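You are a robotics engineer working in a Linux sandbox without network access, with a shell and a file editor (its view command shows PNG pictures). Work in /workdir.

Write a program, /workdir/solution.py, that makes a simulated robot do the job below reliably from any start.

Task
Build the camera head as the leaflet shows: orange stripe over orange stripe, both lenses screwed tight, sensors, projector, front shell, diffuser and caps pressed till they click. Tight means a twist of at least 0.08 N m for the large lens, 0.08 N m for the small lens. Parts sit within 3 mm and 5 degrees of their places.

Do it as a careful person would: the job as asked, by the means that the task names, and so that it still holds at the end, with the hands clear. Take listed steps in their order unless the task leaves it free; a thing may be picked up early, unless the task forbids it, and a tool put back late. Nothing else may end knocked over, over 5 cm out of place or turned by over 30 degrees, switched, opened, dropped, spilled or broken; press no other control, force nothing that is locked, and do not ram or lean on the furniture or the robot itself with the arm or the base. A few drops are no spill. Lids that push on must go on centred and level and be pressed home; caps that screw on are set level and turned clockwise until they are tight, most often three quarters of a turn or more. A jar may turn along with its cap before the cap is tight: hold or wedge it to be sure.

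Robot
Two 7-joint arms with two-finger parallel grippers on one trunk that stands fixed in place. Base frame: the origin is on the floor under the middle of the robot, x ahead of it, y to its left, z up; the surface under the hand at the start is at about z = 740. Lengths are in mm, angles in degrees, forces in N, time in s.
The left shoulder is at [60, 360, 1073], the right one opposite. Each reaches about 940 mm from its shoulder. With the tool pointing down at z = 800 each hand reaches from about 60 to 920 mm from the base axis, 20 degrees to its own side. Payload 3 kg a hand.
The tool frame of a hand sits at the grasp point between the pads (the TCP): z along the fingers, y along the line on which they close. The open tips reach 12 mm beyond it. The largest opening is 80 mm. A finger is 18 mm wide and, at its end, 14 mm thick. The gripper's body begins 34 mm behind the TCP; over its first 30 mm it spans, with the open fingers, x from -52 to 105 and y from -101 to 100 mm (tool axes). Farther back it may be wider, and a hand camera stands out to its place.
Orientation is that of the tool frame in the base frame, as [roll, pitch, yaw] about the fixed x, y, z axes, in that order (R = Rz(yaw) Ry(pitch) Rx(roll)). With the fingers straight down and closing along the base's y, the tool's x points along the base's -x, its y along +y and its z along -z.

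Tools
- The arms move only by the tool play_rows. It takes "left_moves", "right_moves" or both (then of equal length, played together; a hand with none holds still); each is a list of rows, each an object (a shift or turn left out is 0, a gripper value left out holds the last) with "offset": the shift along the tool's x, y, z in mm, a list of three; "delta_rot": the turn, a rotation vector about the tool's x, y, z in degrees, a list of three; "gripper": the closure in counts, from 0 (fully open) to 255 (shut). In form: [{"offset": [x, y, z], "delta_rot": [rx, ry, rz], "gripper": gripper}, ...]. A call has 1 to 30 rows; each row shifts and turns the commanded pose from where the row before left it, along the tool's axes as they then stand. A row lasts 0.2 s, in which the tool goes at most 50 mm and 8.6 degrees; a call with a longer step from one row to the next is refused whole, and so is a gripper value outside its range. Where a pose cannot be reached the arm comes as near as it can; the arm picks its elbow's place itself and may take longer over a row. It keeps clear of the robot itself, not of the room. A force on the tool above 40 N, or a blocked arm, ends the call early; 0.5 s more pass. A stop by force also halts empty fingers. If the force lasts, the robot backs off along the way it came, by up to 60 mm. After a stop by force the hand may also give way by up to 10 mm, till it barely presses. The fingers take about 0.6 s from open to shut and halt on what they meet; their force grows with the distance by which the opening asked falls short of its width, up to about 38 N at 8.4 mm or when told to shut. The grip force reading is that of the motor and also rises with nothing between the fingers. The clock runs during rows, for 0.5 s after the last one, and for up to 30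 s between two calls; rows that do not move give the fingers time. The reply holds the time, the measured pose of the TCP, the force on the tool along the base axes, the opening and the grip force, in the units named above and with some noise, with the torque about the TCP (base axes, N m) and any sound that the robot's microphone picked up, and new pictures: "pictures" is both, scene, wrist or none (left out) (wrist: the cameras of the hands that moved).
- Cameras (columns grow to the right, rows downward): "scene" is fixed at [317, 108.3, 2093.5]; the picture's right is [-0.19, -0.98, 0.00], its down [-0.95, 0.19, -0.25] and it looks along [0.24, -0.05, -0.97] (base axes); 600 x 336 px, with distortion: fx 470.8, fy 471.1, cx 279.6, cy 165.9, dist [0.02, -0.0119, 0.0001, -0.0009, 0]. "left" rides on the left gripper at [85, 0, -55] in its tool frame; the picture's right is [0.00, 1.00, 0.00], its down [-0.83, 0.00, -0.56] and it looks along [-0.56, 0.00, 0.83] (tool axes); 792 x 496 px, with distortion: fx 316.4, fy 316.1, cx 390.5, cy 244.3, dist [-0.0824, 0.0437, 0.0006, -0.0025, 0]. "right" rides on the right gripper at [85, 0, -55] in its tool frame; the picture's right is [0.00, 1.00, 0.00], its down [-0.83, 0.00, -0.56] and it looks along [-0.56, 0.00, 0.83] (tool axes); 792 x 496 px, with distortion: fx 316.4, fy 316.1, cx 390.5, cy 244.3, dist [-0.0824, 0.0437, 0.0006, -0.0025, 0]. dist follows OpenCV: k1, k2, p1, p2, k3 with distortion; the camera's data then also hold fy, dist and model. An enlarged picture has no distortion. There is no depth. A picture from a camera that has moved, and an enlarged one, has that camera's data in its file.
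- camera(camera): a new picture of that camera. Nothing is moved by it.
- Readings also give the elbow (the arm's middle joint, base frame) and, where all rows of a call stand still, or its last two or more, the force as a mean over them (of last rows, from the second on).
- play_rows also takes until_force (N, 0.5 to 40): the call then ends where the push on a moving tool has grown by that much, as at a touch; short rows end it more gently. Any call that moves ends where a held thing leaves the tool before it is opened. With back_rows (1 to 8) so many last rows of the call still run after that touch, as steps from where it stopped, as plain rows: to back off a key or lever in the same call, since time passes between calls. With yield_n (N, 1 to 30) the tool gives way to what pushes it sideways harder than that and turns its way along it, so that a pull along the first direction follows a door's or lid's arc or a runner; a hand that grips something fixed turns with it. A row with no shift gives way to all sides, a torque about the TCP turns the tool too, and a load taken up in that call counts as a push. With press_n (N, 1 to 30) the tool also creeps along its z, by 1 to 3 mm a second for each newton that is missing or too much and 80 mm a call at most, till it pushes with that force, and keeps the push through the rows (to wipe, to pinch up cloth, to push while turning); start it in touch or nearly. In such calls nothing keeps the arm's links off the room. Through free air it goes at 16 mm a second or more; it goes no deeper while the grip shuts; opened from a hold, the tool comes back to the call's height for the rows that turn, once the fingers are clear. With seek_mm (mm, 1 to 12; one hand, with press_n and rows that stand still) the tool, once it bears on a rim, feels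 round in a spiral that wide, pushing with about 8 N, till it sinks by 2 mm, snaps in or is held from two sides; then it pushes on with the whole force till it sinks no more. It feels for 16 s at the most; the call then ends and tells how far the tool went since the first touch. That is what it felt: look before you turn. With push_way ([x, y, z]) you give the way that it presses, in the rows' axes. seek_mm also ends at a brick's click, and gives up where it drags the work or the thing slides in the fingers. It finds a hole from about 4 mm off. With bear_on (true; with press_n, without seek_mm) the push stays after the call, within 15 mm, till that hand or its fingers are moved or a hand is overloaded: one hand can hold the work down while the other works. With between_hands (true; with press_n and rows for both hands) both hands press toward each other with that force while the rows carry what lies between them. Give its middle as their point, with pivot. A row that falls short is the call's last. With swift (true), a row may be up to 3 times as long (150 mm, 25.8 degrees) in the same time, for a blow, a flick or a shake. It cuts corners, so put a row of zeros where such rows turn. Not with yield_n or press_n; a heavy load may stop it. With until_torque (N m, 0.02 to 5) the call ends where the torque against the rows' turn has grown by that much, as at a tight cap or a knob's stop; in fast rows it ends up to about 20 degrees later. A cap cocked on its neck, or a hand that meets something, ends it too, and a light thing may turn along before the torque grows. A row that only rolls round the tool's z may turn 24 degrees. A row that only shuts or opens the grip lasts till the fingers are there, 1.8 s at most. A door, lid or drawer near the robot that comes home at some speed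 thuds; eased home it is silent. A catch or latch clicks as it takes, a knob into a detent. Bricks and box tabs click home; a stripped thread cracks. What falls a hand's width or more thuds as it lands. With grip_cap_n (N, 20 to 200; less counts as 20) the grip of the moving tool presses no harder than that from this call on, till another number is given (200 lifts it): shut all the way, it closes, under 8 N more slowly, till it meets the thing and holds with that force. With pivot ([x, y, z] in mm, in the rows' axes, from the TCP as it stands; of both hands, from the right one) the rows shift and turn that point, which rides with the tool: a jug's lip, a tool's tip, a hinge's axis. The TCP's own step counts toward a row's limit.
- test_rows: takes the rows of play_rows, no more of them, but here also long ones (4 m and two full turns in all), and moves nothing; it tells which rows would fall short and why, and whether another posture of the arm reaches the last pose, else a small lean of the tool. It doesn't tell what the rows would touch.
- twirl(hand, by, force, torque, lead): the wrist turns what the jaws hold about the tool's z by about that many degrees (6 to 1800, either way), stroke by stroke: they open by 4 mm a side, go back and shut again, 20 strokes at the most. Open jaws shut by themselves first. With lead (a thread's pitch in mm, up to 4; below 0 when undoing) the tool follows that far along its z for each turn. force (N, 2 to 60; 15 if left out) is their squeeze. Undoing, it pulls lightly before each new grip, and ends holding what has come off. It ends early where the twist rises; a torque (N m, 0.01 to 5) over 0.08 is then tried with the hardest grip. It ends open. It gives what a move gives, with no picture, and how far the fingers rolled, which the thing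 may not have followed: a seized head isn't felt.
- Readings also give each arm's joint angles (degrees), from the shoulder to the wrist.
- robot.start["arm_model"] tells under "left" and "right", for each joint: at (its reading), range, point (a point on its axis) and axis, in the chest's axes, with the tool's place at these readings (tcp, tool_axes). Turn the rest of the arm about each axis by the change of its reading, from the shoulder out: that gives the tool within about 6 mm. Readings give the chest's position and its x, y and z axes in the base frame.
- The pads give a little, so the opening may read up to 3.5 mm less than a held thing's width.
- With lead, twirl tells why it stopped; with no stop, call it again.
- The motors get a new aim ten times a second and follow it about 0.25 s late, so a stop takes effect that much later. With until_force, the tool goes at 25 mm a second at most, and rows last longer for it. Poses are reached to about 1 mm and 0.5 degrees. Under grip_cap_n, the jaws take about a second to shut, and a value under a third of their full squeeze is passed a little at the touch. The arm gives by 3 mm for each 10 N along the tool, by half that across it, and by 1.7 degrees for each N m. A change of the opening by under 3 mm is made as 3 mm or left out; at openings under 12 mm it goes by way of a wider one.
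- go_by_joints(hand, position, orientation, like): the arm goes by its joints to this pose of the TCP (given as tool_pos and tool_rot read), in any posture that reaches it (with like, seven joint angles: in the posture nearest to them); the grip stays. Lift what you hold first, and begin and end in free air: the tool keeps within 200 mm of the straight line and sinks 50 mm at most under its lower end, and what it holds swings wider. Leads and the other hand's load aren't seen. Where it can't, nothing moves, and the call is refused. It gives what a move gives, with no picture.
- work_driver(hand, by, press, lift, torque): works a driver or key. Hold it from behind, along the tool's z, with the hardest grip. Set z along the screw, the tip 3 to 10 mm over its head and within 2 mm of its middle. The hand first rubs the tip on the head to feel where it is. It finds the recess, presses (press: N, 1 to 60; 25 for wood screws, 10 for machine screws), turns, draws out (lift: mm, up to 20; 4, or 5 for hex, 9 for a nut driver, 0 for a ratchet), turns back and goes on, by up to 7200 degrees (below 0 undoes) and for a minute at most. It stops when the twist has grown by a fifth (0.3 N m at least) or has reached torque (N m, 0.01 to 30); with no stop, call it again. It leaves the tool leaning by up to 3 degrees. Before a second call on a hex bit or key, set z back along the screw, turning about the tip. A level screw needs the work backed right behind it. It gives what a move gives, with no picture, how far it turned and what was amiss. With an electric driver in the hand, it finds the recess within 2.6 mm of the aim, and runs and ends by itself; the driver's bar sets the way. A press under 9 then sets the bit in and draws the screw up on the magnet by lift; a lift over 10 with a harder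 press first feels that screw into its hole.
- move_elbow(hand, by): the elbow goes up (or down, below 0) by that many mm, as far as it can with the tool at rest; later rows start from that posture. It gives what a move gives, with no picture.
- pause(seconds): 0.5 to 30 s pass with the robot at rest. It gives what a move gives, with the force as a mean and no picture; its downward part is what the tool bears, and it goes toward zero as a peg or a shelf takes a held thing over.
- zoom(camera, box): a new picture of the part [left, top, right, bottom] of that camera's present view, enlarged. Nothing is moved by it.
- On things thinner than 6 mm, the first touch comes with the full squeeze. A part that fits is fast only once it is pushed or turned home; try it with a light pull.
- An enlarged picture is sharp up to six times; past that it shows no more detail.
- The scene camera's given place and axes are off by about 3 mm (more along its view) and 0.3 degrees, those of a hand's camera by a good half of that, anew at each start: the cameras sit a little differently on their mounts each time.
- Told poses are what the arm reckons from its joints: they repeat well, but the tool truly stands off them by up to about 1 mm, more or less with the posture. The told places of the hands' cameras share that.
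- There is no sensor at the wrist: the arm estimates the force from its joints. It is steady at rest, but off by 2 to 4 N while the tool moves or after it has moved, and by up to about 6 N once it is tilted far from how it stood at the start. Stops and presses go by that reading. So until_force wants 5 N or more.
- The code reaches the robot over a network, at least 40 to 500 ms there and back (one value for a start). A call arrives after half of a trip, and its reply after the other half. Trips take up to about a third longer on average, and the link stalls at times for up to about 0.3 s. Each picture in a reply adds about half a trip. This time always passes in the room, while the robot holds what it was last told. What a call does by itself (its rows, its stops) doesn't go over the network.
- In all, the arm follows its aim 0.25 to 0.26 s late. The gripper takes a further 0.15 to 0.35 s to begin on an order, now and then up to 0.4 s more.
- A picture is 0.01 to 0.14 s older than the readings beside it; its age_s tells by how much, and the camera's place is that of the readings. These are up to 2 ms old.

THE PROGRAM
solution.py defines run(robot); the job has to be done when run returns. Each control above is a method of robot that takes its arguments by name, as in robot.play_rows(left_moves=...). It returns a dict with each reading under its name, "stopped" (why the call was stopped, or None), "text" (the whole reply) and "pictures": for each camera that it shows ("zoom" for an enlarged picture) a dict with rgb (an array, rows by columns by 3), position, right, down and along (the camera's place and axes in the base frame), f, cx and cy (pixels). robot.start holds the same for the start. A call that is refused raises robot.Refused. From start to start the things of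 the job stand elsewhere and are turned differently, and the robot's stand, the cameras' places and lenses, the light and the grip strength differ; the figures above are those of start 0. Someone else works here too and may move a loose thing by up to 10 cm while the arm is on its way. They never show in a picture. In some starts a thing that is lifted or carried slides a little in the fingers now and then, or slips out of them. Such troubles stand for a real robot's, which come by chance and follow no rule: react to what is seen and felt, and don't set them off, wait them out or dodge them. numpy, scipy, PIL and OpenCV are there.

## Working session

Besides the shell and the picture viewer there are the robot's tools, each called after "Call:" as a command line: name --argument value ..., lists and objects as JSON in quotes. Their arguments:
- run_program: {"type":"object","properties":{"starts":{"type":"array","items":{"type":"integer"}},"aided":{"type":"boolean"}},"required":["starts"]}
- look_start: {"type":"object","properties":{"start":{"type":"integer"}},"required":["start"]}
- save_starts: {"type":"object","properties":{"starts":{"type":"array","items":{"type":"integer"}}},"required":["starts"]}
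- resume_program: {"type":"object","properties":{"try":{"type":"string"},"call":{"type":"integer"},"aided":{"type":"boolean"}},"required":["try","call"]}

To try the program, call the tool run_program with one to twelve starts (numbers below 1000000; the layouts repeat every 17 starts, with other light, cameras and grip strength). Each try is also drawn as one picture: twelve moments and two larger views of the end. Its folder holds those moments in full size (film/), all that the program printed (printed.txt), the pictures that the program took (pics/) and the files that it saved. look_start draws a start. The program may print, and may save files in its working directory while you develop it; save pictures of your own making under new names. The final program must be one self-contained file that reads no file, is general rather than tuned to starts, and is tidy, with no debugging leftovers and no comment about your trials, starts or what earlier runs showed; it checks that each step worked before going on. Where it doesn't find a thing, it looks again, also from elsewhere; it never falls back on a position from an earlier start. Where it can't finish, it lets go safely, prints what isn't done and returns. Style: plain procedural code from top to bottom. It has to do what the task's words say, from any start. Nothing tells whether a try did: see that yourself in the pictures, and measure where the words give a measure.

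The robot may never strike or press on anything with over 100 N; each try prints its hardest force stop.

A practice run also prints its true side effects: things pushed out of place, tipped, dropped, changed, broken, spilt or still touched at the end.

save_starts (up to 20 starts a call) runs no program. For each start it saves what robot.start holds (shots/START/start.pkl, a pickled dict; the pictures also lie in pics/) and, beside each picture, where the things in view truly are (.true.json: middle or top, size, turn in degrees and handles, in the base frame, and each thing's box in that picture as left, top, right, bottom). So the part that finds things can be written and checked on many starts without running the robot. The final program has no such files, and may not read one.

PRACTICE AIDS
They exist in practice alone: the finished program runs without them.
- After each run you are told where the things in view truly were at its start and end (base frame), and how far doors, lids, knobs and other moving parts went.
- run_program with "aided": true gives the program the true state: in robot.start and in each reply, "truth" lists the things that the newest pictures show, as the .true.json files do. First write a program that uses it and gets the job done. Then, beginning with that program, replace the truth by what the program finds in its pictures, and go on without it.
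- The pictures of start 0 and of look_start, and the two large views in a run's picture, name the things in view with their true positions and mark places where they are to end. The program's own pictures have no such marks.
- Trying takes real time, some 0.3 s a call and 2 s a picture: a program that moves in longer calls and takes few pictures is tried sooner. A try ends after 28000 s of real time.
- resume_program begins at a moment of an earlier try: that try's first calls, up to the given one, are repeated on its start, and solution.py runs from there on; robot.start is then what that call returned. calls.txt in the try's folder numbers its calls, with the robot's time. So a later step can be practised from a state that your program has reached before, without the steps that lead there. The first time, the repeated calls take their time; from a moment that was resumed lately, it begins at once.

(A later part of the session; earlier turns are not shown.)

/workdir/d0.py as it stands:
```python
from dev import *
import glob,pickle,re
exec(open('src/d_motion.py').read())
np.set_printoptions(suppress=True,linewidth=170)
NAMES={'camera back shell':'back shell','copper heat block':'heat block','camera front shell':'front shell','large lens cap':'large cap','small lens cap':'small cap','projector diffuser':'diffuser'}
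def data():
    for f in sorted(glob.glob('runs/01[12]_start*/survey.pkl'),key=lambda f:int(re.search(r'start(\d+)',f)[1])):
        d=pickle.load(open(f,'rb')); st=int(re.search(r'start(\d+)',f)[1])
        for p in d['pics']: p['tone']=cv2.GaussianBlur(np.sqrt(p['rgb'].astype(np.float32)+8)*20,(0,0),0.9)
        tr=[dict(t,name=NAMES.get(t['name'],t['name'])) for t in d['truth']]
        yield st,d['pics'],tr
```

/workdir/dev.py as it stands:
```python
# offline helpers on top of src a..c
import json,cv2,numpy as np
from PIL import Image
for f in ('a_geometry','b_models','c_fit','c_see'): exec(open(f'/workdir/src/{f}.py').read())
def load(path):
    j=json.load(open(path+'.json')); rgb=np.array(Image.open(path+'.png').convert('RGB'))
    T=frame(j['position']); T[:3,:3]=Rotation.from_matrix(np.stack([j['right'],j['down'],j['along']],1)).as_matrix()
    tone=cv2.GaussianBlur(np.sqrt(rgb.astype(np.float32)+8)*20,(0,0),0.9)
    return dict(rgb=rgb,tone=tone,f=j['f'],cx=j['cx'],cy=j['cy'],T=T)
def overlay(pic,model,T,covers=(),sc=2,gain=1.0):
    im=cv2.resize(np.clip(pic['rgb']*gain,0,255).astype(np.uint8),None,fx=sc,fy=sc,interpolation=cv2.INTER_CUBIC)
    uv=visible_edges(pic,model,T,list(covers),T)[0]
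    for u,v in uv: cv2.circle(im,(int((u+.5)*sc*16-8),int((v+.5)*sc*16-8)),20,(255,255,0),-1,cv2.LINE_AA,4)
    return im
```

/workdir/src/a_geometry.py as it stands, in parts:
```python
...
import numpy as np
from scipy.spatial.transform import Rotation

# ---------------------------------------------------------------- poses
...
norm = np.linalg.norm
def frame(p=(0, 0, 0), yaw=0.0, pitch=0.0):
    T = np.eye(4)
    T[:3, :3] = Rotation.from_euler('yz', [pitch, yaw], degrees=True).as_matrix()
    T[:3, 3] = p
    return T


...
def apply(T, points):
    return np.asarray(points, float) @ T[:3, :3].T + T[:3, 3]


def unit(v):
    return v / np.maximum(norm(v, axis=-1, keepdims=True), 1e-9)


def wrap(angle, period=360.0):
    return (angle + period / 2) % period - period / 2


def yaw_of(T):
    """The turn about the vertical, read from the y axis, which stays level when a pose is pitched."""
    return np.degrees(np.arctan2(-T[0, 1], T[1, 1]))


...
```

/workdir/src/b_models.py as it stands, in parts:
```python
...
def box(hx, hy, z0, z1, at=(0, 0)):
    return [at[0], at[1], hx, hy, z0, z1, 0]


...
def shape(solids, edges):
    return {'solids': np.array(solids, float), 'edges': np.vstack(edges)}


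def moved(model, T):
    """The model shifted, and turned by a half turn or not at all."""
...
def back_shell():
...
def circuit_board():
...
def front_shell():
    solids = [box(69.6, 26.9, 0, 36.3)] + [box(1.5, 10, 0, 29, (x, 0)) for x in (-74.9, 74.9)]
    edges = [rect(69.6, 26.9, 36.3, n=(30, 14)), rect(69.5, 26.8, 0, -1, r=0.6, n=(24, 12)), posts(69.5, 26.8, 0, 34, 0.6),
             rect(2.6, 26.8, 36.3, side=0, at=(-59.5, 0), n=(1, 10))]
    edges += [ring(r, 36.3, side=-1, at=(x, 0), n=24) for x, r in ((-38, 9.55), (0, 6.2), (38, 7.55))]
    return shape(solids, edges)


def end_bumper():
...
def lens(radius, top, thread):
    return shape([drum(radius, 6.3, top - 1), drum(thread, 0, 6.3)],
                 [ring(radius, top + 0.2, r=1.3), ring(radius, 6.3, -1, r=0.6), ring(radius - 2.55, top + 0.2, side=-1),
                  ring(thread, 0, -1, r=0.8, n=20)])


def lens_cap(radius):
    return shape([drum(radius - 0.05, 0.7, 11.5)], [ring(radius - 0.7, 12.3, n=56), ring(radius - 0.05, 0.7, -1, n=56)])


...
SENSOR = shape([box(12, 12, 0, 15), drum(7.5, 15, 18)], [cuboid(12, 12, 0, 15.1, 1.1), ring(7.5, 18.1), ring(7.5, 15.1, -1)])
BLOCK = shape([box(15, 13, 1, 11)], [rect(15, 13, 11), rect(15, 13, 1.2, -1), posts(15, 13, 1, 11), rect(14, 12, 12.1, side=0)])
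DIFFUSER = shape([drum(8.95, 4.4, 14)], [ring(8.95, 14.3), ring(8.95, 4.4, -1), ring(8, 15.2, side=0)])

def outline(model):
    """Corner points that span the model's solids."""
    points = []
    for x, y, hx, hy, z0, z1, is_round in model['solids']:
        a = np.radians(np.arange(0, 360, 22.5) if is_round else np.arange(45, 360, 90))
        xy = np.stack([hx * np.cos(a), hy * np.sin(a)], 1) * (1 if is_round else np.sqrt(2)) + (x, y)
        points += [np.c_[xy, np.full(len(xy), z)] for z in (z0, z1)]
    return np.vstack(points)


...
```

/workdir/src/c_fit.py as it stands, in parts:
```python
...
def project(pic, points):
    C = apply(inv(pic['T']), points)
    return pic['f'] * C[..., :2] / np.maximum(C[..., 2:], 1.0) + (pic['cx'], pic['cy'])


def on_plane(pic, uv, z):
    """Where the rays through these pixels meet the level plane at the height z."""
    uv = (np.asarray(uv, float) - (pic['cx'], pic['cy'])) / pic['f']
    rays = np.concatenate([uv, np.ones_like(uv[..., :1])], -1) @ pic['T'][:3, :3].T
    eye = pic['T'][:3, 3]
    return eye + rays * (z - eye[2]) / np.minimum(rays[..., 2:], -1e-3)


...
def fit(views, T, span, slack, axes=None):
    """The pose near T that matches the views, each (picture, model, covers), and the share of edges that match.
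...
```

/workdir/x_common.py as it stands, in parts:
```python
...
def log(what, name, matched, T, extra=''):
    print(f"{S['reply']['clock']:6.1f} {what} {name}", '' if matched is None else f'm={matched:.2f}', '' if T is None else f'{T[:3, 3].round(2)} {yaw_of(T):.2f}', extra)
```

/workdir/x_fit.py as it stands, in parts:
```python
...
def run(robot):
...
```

View /workdir/pics/a.png

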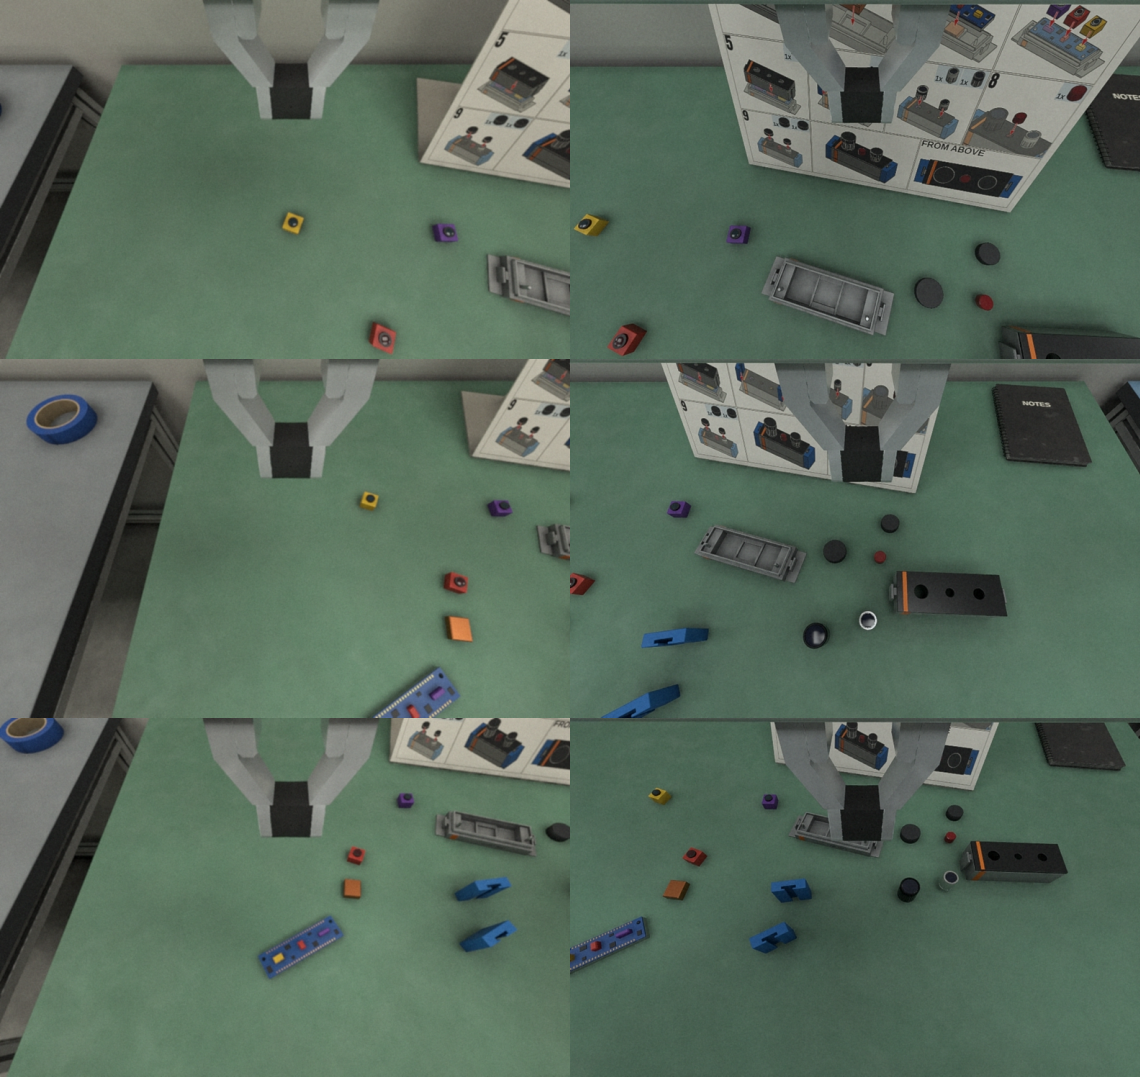

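```bash
cd /workdir && cp -r src src_old && python3 - <<'E'
import re
s=open('src/b_models.py').read()
i=s.index('def outline(model):')
s=s[:i]+'''def outline(solids):
    """Corner points that span the solids."""
    points = []
    for x, y, hx, hy, z0, z1, is_round in solids:
        a = np.radians(np.arange(0, 360, 22.5) if is_round else np.arange(45, 360, 90))
        xy = np.stack([hx * np.cos(a), hy * np.sin(a)], 1) * (1 if is_round else np.sqrt(2)) + (x, y)
        points += [np.c_[xy, np.full(len(xy), z)] for z in (z0, z1)]
    return np.vstack(points)


def filled(solids):
    """Points all through the solids, some 6 mm apart."""
    points = []
    for x, y, hx, hy, z0, z1, is_round in solids:
        axes = [np.linspace(a, b, int((b - a) / 7) + 2) for a, b in ((-hx, hx), (-hy, hy), (z0, z1))]
        grid = np.array(list(itertools.product(*axes)))
        if is_round:
            grid[:, :2] *= hx / np.maximum(norm(grid[:, :2], axis=1, keepdims=True), hx)
        points.append(grid + (x, y, 0))
    return np.vstack(points)


def part(model, colour, size, turn, grip_z, base=None, seat=(0, 0, 0), rim=0.0, entered=0.0, push=0.0, mark=None):
    """size: length, width, height; turn: the least turn that leaves its looks the same (0: round); grip_z: how high
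    the TCP takes it; base: the part that takes it up; seat: x, z and yaw of its place in the back shell; rim: how
    far above its seat it strikes that part if it is out of line; entered: below what height it has surely gone in;
    push: the most force that it gets for its click; mark: the colour and the place of what tells its ends apart."""
    return {'model': model, 'colour': colour, 'size': size, 'turn': turn, 'grip_z': grip_z, 'base': base,
            'seat': frame((seat[0], 0, seat[1]), seat[2]), 'rim': rim, 'entered': entered, 'push': push, 'mark': mark}


BACK_STRIPE = 'orange', box(6, 28, 2, 14, (-57, 0))
FRONT_STRIPE = 'orange', box(4, 27, 36, 36.3, (-59.5, 0))
CONNECTOR = 'purple', box(9, 3, 8, 15, (-38, 0))
SLOT = 'dark', box(1.5, 9, 43.6, 43.7, (-3.1, 0))

PARTS = {
    'back shell': part(back_shell(), 'grey', (172, 54, 27), 360, 16, mark=BACK_STRIPE),
    'heat block': part(BLOCK, 'orange', (30, 26, 12), 180, 17, 'back shell', (0, 3, 0), 4, 2.2),
    'circuit board': part(circuit_board(), 'blue', (125, 36, 15), 360, 14.5, 'back shell', (0, 15, 0), 12, 6, mark=CONNECTOR),
    'depth sensor': part(SENSOR, 'purple', (24, 24, 18), 90, 17, 'circuit board', (-38, 23, 0), 7, 4, 32),
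    'dot projector': part(SENSOR, 'red', (24, 24, 18), 90, 17, 'circuit board', (0, 23, 0), 7, 4, 32),
    'colour sensor': part(SENSOR, 'yellow', (24, 24, 18), 90, 17, 'circuit board', (38, 23, 0), 7, 4, 32),
    'front shell': part(front_shell(), 'grey', (153, 54, 36), 360, 27, 'back shell', (0, 13.7, 0), 7, 3.5, 35, FRONT_STRIPE),
    'first bumper': part(end_bumper(), 'blue', (16, 50, 44), 360, 37, 'front shell', (-78, 3, 180), 41, 1.8, mark=SLOT),
    'second bumper': part(end_bumper(), 'blue', (16, 50, 44), 360, 37, 'front shell', (78, 3, 0), 41, 1.8, mark=SLOT),
    'small lens': part(lens(12, 30, 7), 'silver', (24, 24, 30), 0, 23, 'front shell', (38, 44, 0), 6, 5.4),
    'large lens': part(lens(14.97, 36, 9), 'black', (30, 30, 36), 0, 27, 'front shell', (-38, 44, 0), 6, 5.4),
    'diffuser': part(DIFFUSER, 'red', (18, 18, 15), 0, 18, 'front shell', (0, 46, 0), 4.4, 3.1, 28),
    'large cap': part(lens_cap(18), 'black', (36, 36, 12), 0, 14, 'large lens', (-38, 74, 0), 6, 3.7, 25),
    'small cap': part(lens_cap(15), 'black', (30, 30, 12), 0, 14, 'small lens', (38, 68, 0), 6, 3.7, 25),
}
BASE = 'back shell'

# What the program knows as it goes; run() sets it up.
S = {}


def model_of(name):
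    """The part's shape; the back shell's is that of all that has been built on it."""
    if name != BASE:
        return PARTS[name]['model']
    models = [moved(PARTS[n]['model'], PARTS[n]['seat']) for n in S['fitted']]
    return shape(np.vstack([m['solids'] for m in models]), [m['edges'] for m in models])


def solids_of(name):
    return model_of(name)['solids']


def middle_of(name, T):
    return apply(T, (0, 0, PARTS[name]['size'][2] / 2))


def upright(T):
    return T[2, 2] > 0.9
'''
open('src/b_models.py','w').write(s)
E
cat > src/c_see.py <<'E'


# ---------------------------------------------------------------- finding the parts in a picture

HUES = {'yellow': (-110, -66), 'orange': (-66, -24), 'red': (-24, 25), 'purple': (25, 88), 'blue': (112, 180)}


def colour_masks(rgb, table):
    """Where the picture shows each hue, white, dark, and anything at all but the table, which has the given colour."""
    level = np.log(cv2.GaussianBlur(rgb.astype(np.float32), (0, 0), 0.8) + 6) - np.log(table + 6)
    tint = level[..., ::2] - level[..., 1:2]
    light = (level + np.log((table + 6) / (table[1] + 6))).max(2)
    chroma = tint - (0.24, 0.15)
    hue, vivid = np.degrees(np.arctan2(chroma[..., 1], chroma[..., 0])), norm(chroma, axis=2) > 0.17
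    masks = {name: vivid & (light > -1.1) & (low <= hue) & (hue < high) for name, (low, high) in HUES.items()}
    masks['white'] = ~vivid & (light > 0.1)
    masks['dark'] = light < -0.45
    masks['thing'] = (norm(cv2.GaussianBlur(tint, (0, 0), 0.6), axis=2) > 0.16) | (light < -1.05) | (light > 0.45)
    return masks


def masks_of(pic):
    """The colour masks, taken against the green of the table as this picture shows it."""
    if 'masks' not in pic:
        rgb = cv2.blur(pic['rgb'], (5, 5))[::4, ::4].reshape(-1, 3).astype(float)
        tint = np.log((rgb[:, ::2] + 6) / (rgb[:, 1:2] + 6))
        green = (tint[:, 0] < -0.15) & (tint[:, 1] < -0.07) & (tint[:, 0] > -0.5)
        pic['masks'] = colour_masks(pic['rgb'], np.median(rgb[green], 0) if green.mean() > 0.02 else np.array([92.0, 120, 101]))
    return pic['masks']


def pieces(mask, least):
    """The connected pieces of the mask, with small gaps closed, each as the (column, row) of its pixels."""
    mask = cv2.morphologyEx(mask.astype(np.uint8), cv2.MORPH_CLOSE, np.ones((3, 3)))
    count, labels, stats, _ = cv2.connectedComponentsWithStats(mask)
    return [np.argwhere(labels == i)[:, ::-1] for i in range(1, count) if stats[i, cv2.CC_STAT_AREA] >= least]


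def hull(uv):
    return cv2.convexHull(np.asarray(uv, np.float32))[:, 0]


def centre(polygon):
    m = cv2.moments(polygon)
    return np.array([m['m10'], m['m01']]) / max(m['m00'], 1e-6)


def area_of(pic, *polygons):
    mask = np.zeros(pic['rgb'].shape[:2], np.uint8)
    for polygon in polygons:
        cv2.fillConvexPoly(mask, np.rint(np.clip(polygon, -9999, 9999)).astype(np.int32), 1)
    return mask > 0


def mask_of(pic, solids, T, grow=0.0):
    solids = np.array(solids) + grow * np.array([0, 0, 1, 1, -1, 1, 0])
    return area_of(pic, *[hull(project(pic, apply(T, outline([solid])))) for solid in solids])


def steep(pic, uv):
    """Whether the camera looks down steeply enough at these pixels to tell places on the table."""
    return unit(on_plane(pic, uv, TABLE) - pic['T'][:3, 3])[..., 2] < -0.66


def shade(pic, polygon):
    """Tells things without a hue apart: the big shells are grey, small things black or silver by their rim."""
    if cv2.contourArea(on_plane(pic, polygon, TABLE)[:, :2].astype(np.float32)) > 4000:
        return 'grey'
    middle = centre(polygon)
    rim = area_of(pic, middle + 0.92 * (polygon - middle)) & ~area_of(pic, middle + 0.76 * (polygon - middle))
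    return 'black' if masks_of(pic)['dark'][rim].sum() > 0.6 * rim.sum() else 'silver'


def patches(pic):
    """The outlines of the things that stand free on the table, each with its colour."""
    masks = masks_of(pic)
    hand = mask_of(pic, *pic['fingers'], 2)
    height, width = hand.shape
    for uv in pieces(masks['thing'] | hand, 60):
        at = uv[:, 1], uv[:, 0]
        if (uv < 2).any() or (uv > (width - 3, height - 3)).any() or hand[at].any() or not steep(pic, uv.mean(0)):
            continue
        whole, inside = hull(uv), np.zeros_like(hand)
        inside[at] = True
        shares = {colour: masks[colour][at].mean() for colour in HUES}
        main = max(shares, key=shares.get)
        yield whole, main if shares[main] > 0.22 else shade(pic, whole)
        # Things that touch in the picture come apart by their hues.
        tinted = [(hull(piece), colour) for colour in HUES for piece in pieces(inside & masks[colour], 150)]
        tinted = [patch for patch in tinted if cv2.contourArea(patch[0]) < 0.6 * cv2.contourArea(whole)]
        if tinted:
            yield from tinted
            rest = inside & ~area_of(pic, *[polygon for polygon, _ in tinted])
            for piece in pieces(cv2.morphologyEx(rest.astype(np.uint8), cv2.MORPH_OPEN, np.ones((7, 7))), 150):
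                yield hull(piece), shade(pic, hull(piece))


def rests(name):
    """The ways in which the part can rest on the table, as poses about a point under its middle."""
    length, _, height = PARTS[name]['size']
    lying = [frame((-height / 2, 0, length / 2), 0, 90)] if 'lens' in name else []
    return [frame()] + lying


def match_outline(pic, polygon, name, rest):
    """By what share the part's outline covers the polygon at best, and its pose for that."""
    points = apply(rest, outline(solids_of(name)))
    if PARTS[name]['colour'] == 'silver' and upright(rest):
        points = points[points[:, 2] > points[:, 2].max() - 1]  # its sides mirror the table
    z = TABLE + points[:, 2].mean()
    goal, area = on_plane(pic, centre(polygon), z), cv2.contourArea(polygon)

    def tried(yaw):
        T = frame((*goal[:2], TABLE), yaw)
        for _ in range(2):
            T[:3, 3] += goal - on_plane(pic, centre(hull(project(pic, apply(T, points)))), z)
        seen = hull(project(pic, apply(T, points)))
        common = cv2.intersectConvexConvex(seen, polygon)[0]
        return common / (area + cv2.contourArea(seen) - common), yaw, T @ rest

    if not 0.4 < area / cv2.contourArea(hull(project(pic, points + (*goal[:2], TABLE)))) < 2.5:
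        return 0.0, frame()
    period = min(PARTS[name]['turn'], 180) if upright(rest) else 360
    best = max(map(tried, np.arange(0, period + 1, 10)), key=lambda t: t[0])
    if period:
        best = max(map(tried, best[1] + np.arange(-6, 7, 1.5)), key=lambda t: t[0])
    return best[0], best[2]


def fit_level(views, model, T, shift, turn, rise=0.02):
    """Fits a thing that rests on something level to the views, each (picture, covers): it may be shifted and turned."""
    axes = frame(apply(T, outline(model['solids'])).mean(0))
    return fit([(pic, model, covers) for pic, covers in views], T, (shift, shift, 0, 0, 0, turn),
               (shift + 1, shift + 1, rise, 0.01, 0.01, turn + 1), axes)


def free_turn(name, T, turn):
    return turn if PARTS[name]['turn'] or not upright(T) else 0


def mark_shows(pic, name, T):
    """How much more of the part's mark shows where it should than at the other end, from -1 to 1."""
    colour, solid = PARTS[name]['mark']
    places = [mask_of(pic, [solid], T @ frame(yaw=yaw)) for yaw in (0, 180)]
    here, there = [masks_of(pic)[colour][place].sum() / (place.sum() + 1) for place in places]
    return here - there


def turned_end_for_end(name, T):
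    return frame(middle_of(name, T)) @ frame(yaw=180) @ frame(-middle_of(name, T)) @ T


def recognise(pic, name, T, covers, shift, turn):
    """Fits the part near T, either way round where its ends differ; gives its pose and the share of edges that match."""
    guesses = [T, turned_end_for_end(name, T)] if PARTS[name]['mark'] else [T]
    fits = [fit_level([(pic, covers)], model_of(name), guess, shift, free_turn(name, T, turn)) for guess in guesses]
    return max(fits, key=lambda f: f[1] + (2 * mark_shows(pic, name, f[0]) if PARTS[name]['mark'] else 0))


def sightings(pic, names):
    """For each thing in the picture, which of these parts it may be: {name: (score, pose)}."""
    out = []
    for polygon, colour in patches(pic):
        may_be = {}
        for name in names:
            for rest in rests(name) if PARTS[name]['colour'] == colour or name == BASE else ():
                overlap, T = match_outline(pic, polygon, name, rest)
                if overlap > (0.85 if PARTS[name]['colour'] == 'grey' else 0.62):
                    T, matched = recognise(pic, name, T, [pic['fingers']], 2, 5)
                    if overlap * matched > may_be.get(name, (0.3,))[0]:
                        may_be[name] = overlap * matched, T
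        if may_be:
            out.append(may_be)
    return out


def identify(seen, names):
    """Shares the names out among the things that were sighted, one each; gives {name: (score, pose)}."""
    places, groups = [], []
    for may_be in seen:
        name = max(may_be, key=lambda n: may_be[n][0])
        place = middle_of(name, may_be[name][1])[:2]
        near = [i for i, p in enumerate(places) if norm(p - place) < 16]
        if near:
            groups[near[0]].append(may_be)
        else:
            places.append(place)
            groups.append([may_be])
    scores = np.array([[sum(m[n][0] for m in group if n in m) / (len(group) + 0.2) for n in names] for group in groups])
    out = {}
    for i, j in zip(*linear_sum_assignment(-scores.reshape(-1, len(names)))):
        if scores[i, j] > 0.3:
            out[names[j]] = max((m[names[j]] for m in groups[i] if names[j] in m), key=lambda s: s[0])
    return out


def leaflet_points(pic):
    """Points on the leaflet: it rises from the near edge of the big white thing, and leans away from the robot."""
    masks = masks_of(pic)
    points = [np.zeros((0, 3))]
    for uv in pieces(masks['thing'] & ~mask_of(pic, *pic['fingers'], 4), 4000):
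        white = uv[masks['white'][uv[:, 1], uv[:, 0]] & steep(pic, uv)]
        if len(white) > 2000:
            on_table = on_plane(pic, white, TABLE)
            if np.ptp(on_table[:, :2], axis=0).max() > 230:
                strip = np.rint(on_table[:, 1] / 15)
                foot = np.array([(on_table[strip == k, 0].min(), 15 * k, TABLE) for k in np.unique(strip)])
                points += [foot + (0.45 * h, 0, h) for h in range(0, 280, 15)]
    return np.vstack(points)
E
python3 - <<'E'
s=open('/workdir/src/a_geometry.py').read()
s=s.replace("from scipy.spatial.transform import Rotation\n","from scipy.optimize import linear_sum_assignment\nfrom scipy.spatial.transform import Rotation\n\nTABLE = 740.0\n")
open('/workdir/src/a_geometry.py','w').write(s)
s=open('/workdir/src/d_motion.py').read()
s=s.replace("S = {}\n\n\n","\n")
open('/workdir/src/d_motion.py','w').write(s)
E
cat > d2.py <<'E'
from d0 import *
import time,sys
S['fitted']=[BASE]
t0=time.time(); out={}
for st,pics,tr in data():
    seen=[]; paper=[]
    for p in pics:
        seen+=sightings(p,list(PARTS)); paper.append(leaflet_points(p))
    got=identify(seen,list(PARTS)); msg=[]
    for name in PARTS:
        if name not in got: msg.append('MISSING '+name); continue
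        sc,T=got[name]; c=middle_of(name,T)
        t=min([t for t in tr if t['name']==name or 'bumper' in name and 'bumper' in t['name']],key=lambda t:norm(c[:2]-t['centre'][:2]))
        d=norm(c[:2]-t['centre'][:2]); per=PARTS[name]['turn']
        dy=wrap(yaw_of(T)-t['yaw'],per) if per else 0
        ly=(not upright(T))!=(t['name']=='small lens' and t['centre'][2]<753)
        if d>6 or abs(dy)>5 or ly or sc<.62: msg.append(f'{name} s={sc:.2f} d={d:.0f} dy={dy:.0f} {"LY" if ly else ""}')
    P=np.vstack(paper); F=P[P[:,2]<741]; F=F[F[:,0]<F[:,0].min()+130] if len(F) else F
    lf=[t for t in tr if t['name']=='leaflet']
    print(st,msg,len(P),(F.min(0)[:2].round(),F.max(0)[:2].round()) if len(F) else None, (np.round(lf[0]['centre'][:2]),round(lf[0]['yaw'])) if lf else '')
    out[st]=({n:got[n][1] for n in got},P)
pickle.dump(out,open('layouts.pkl','wb'))
print(time.time()-t0)
E
python3 d2.py
```

```text
0 ['small lens s=0.62 d=2 dy=0 '] 893 (array([ 897., -135.]), array([959., 300.])) 
1 [] 1007 (array([ 808., -150.]), array([912., 315.])) 
2 [] 950 (array([ 860., -345.]), array([954., 120.])) 
3 [] 1007 (array([ 804., -315.]), array([875., 150.])) 
4 [] 722 (array([ 824., -450.]), array([949., 105.])) 
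5 [] 1007 (array([ 833., -330.]), array([916., 135.])) 
6 [] 893 (array([ 856., -180.]), array([904., 240.])) (array([974.,  20.]), -96)
7 [] 722 (array([ 829., -495.]), array([939.,  45.])) 
9 [] 874 (array([ 878., -270.]), array([899., 150.])) 
10 ['small lens s=0.59 d=2 dy=0 '] 950 (array([ 821., -255.]), array([848., 165.])) (array([927., -35.]), -87)
11 [] 627 (array([ 862., -360.]), array([985., 120.])) 
12 [] 741 (array([ 775., -525.]), array([872.,   0.])) (array([ 911., -239.]), -101)
13 [] 722 (array([ 792., -435.]), array([913.,  90.])) 
14 [] 950 (array([ 813., -255.]), array([856., 180.])) (array([926., -44.]), -96)
15 ['back shell s=0.89 d=6 dy=-0 '] 912 (array([ 857., -240.]), array([871., 180.])) 
16 ['dot projector s=0.89 d=7 dy=-4 ', 'large lens s=0.67 d=2 dy=0 LY'] 627 (array([ 868., -120.]), array([951., 345.])) 
22.522269248962402
```

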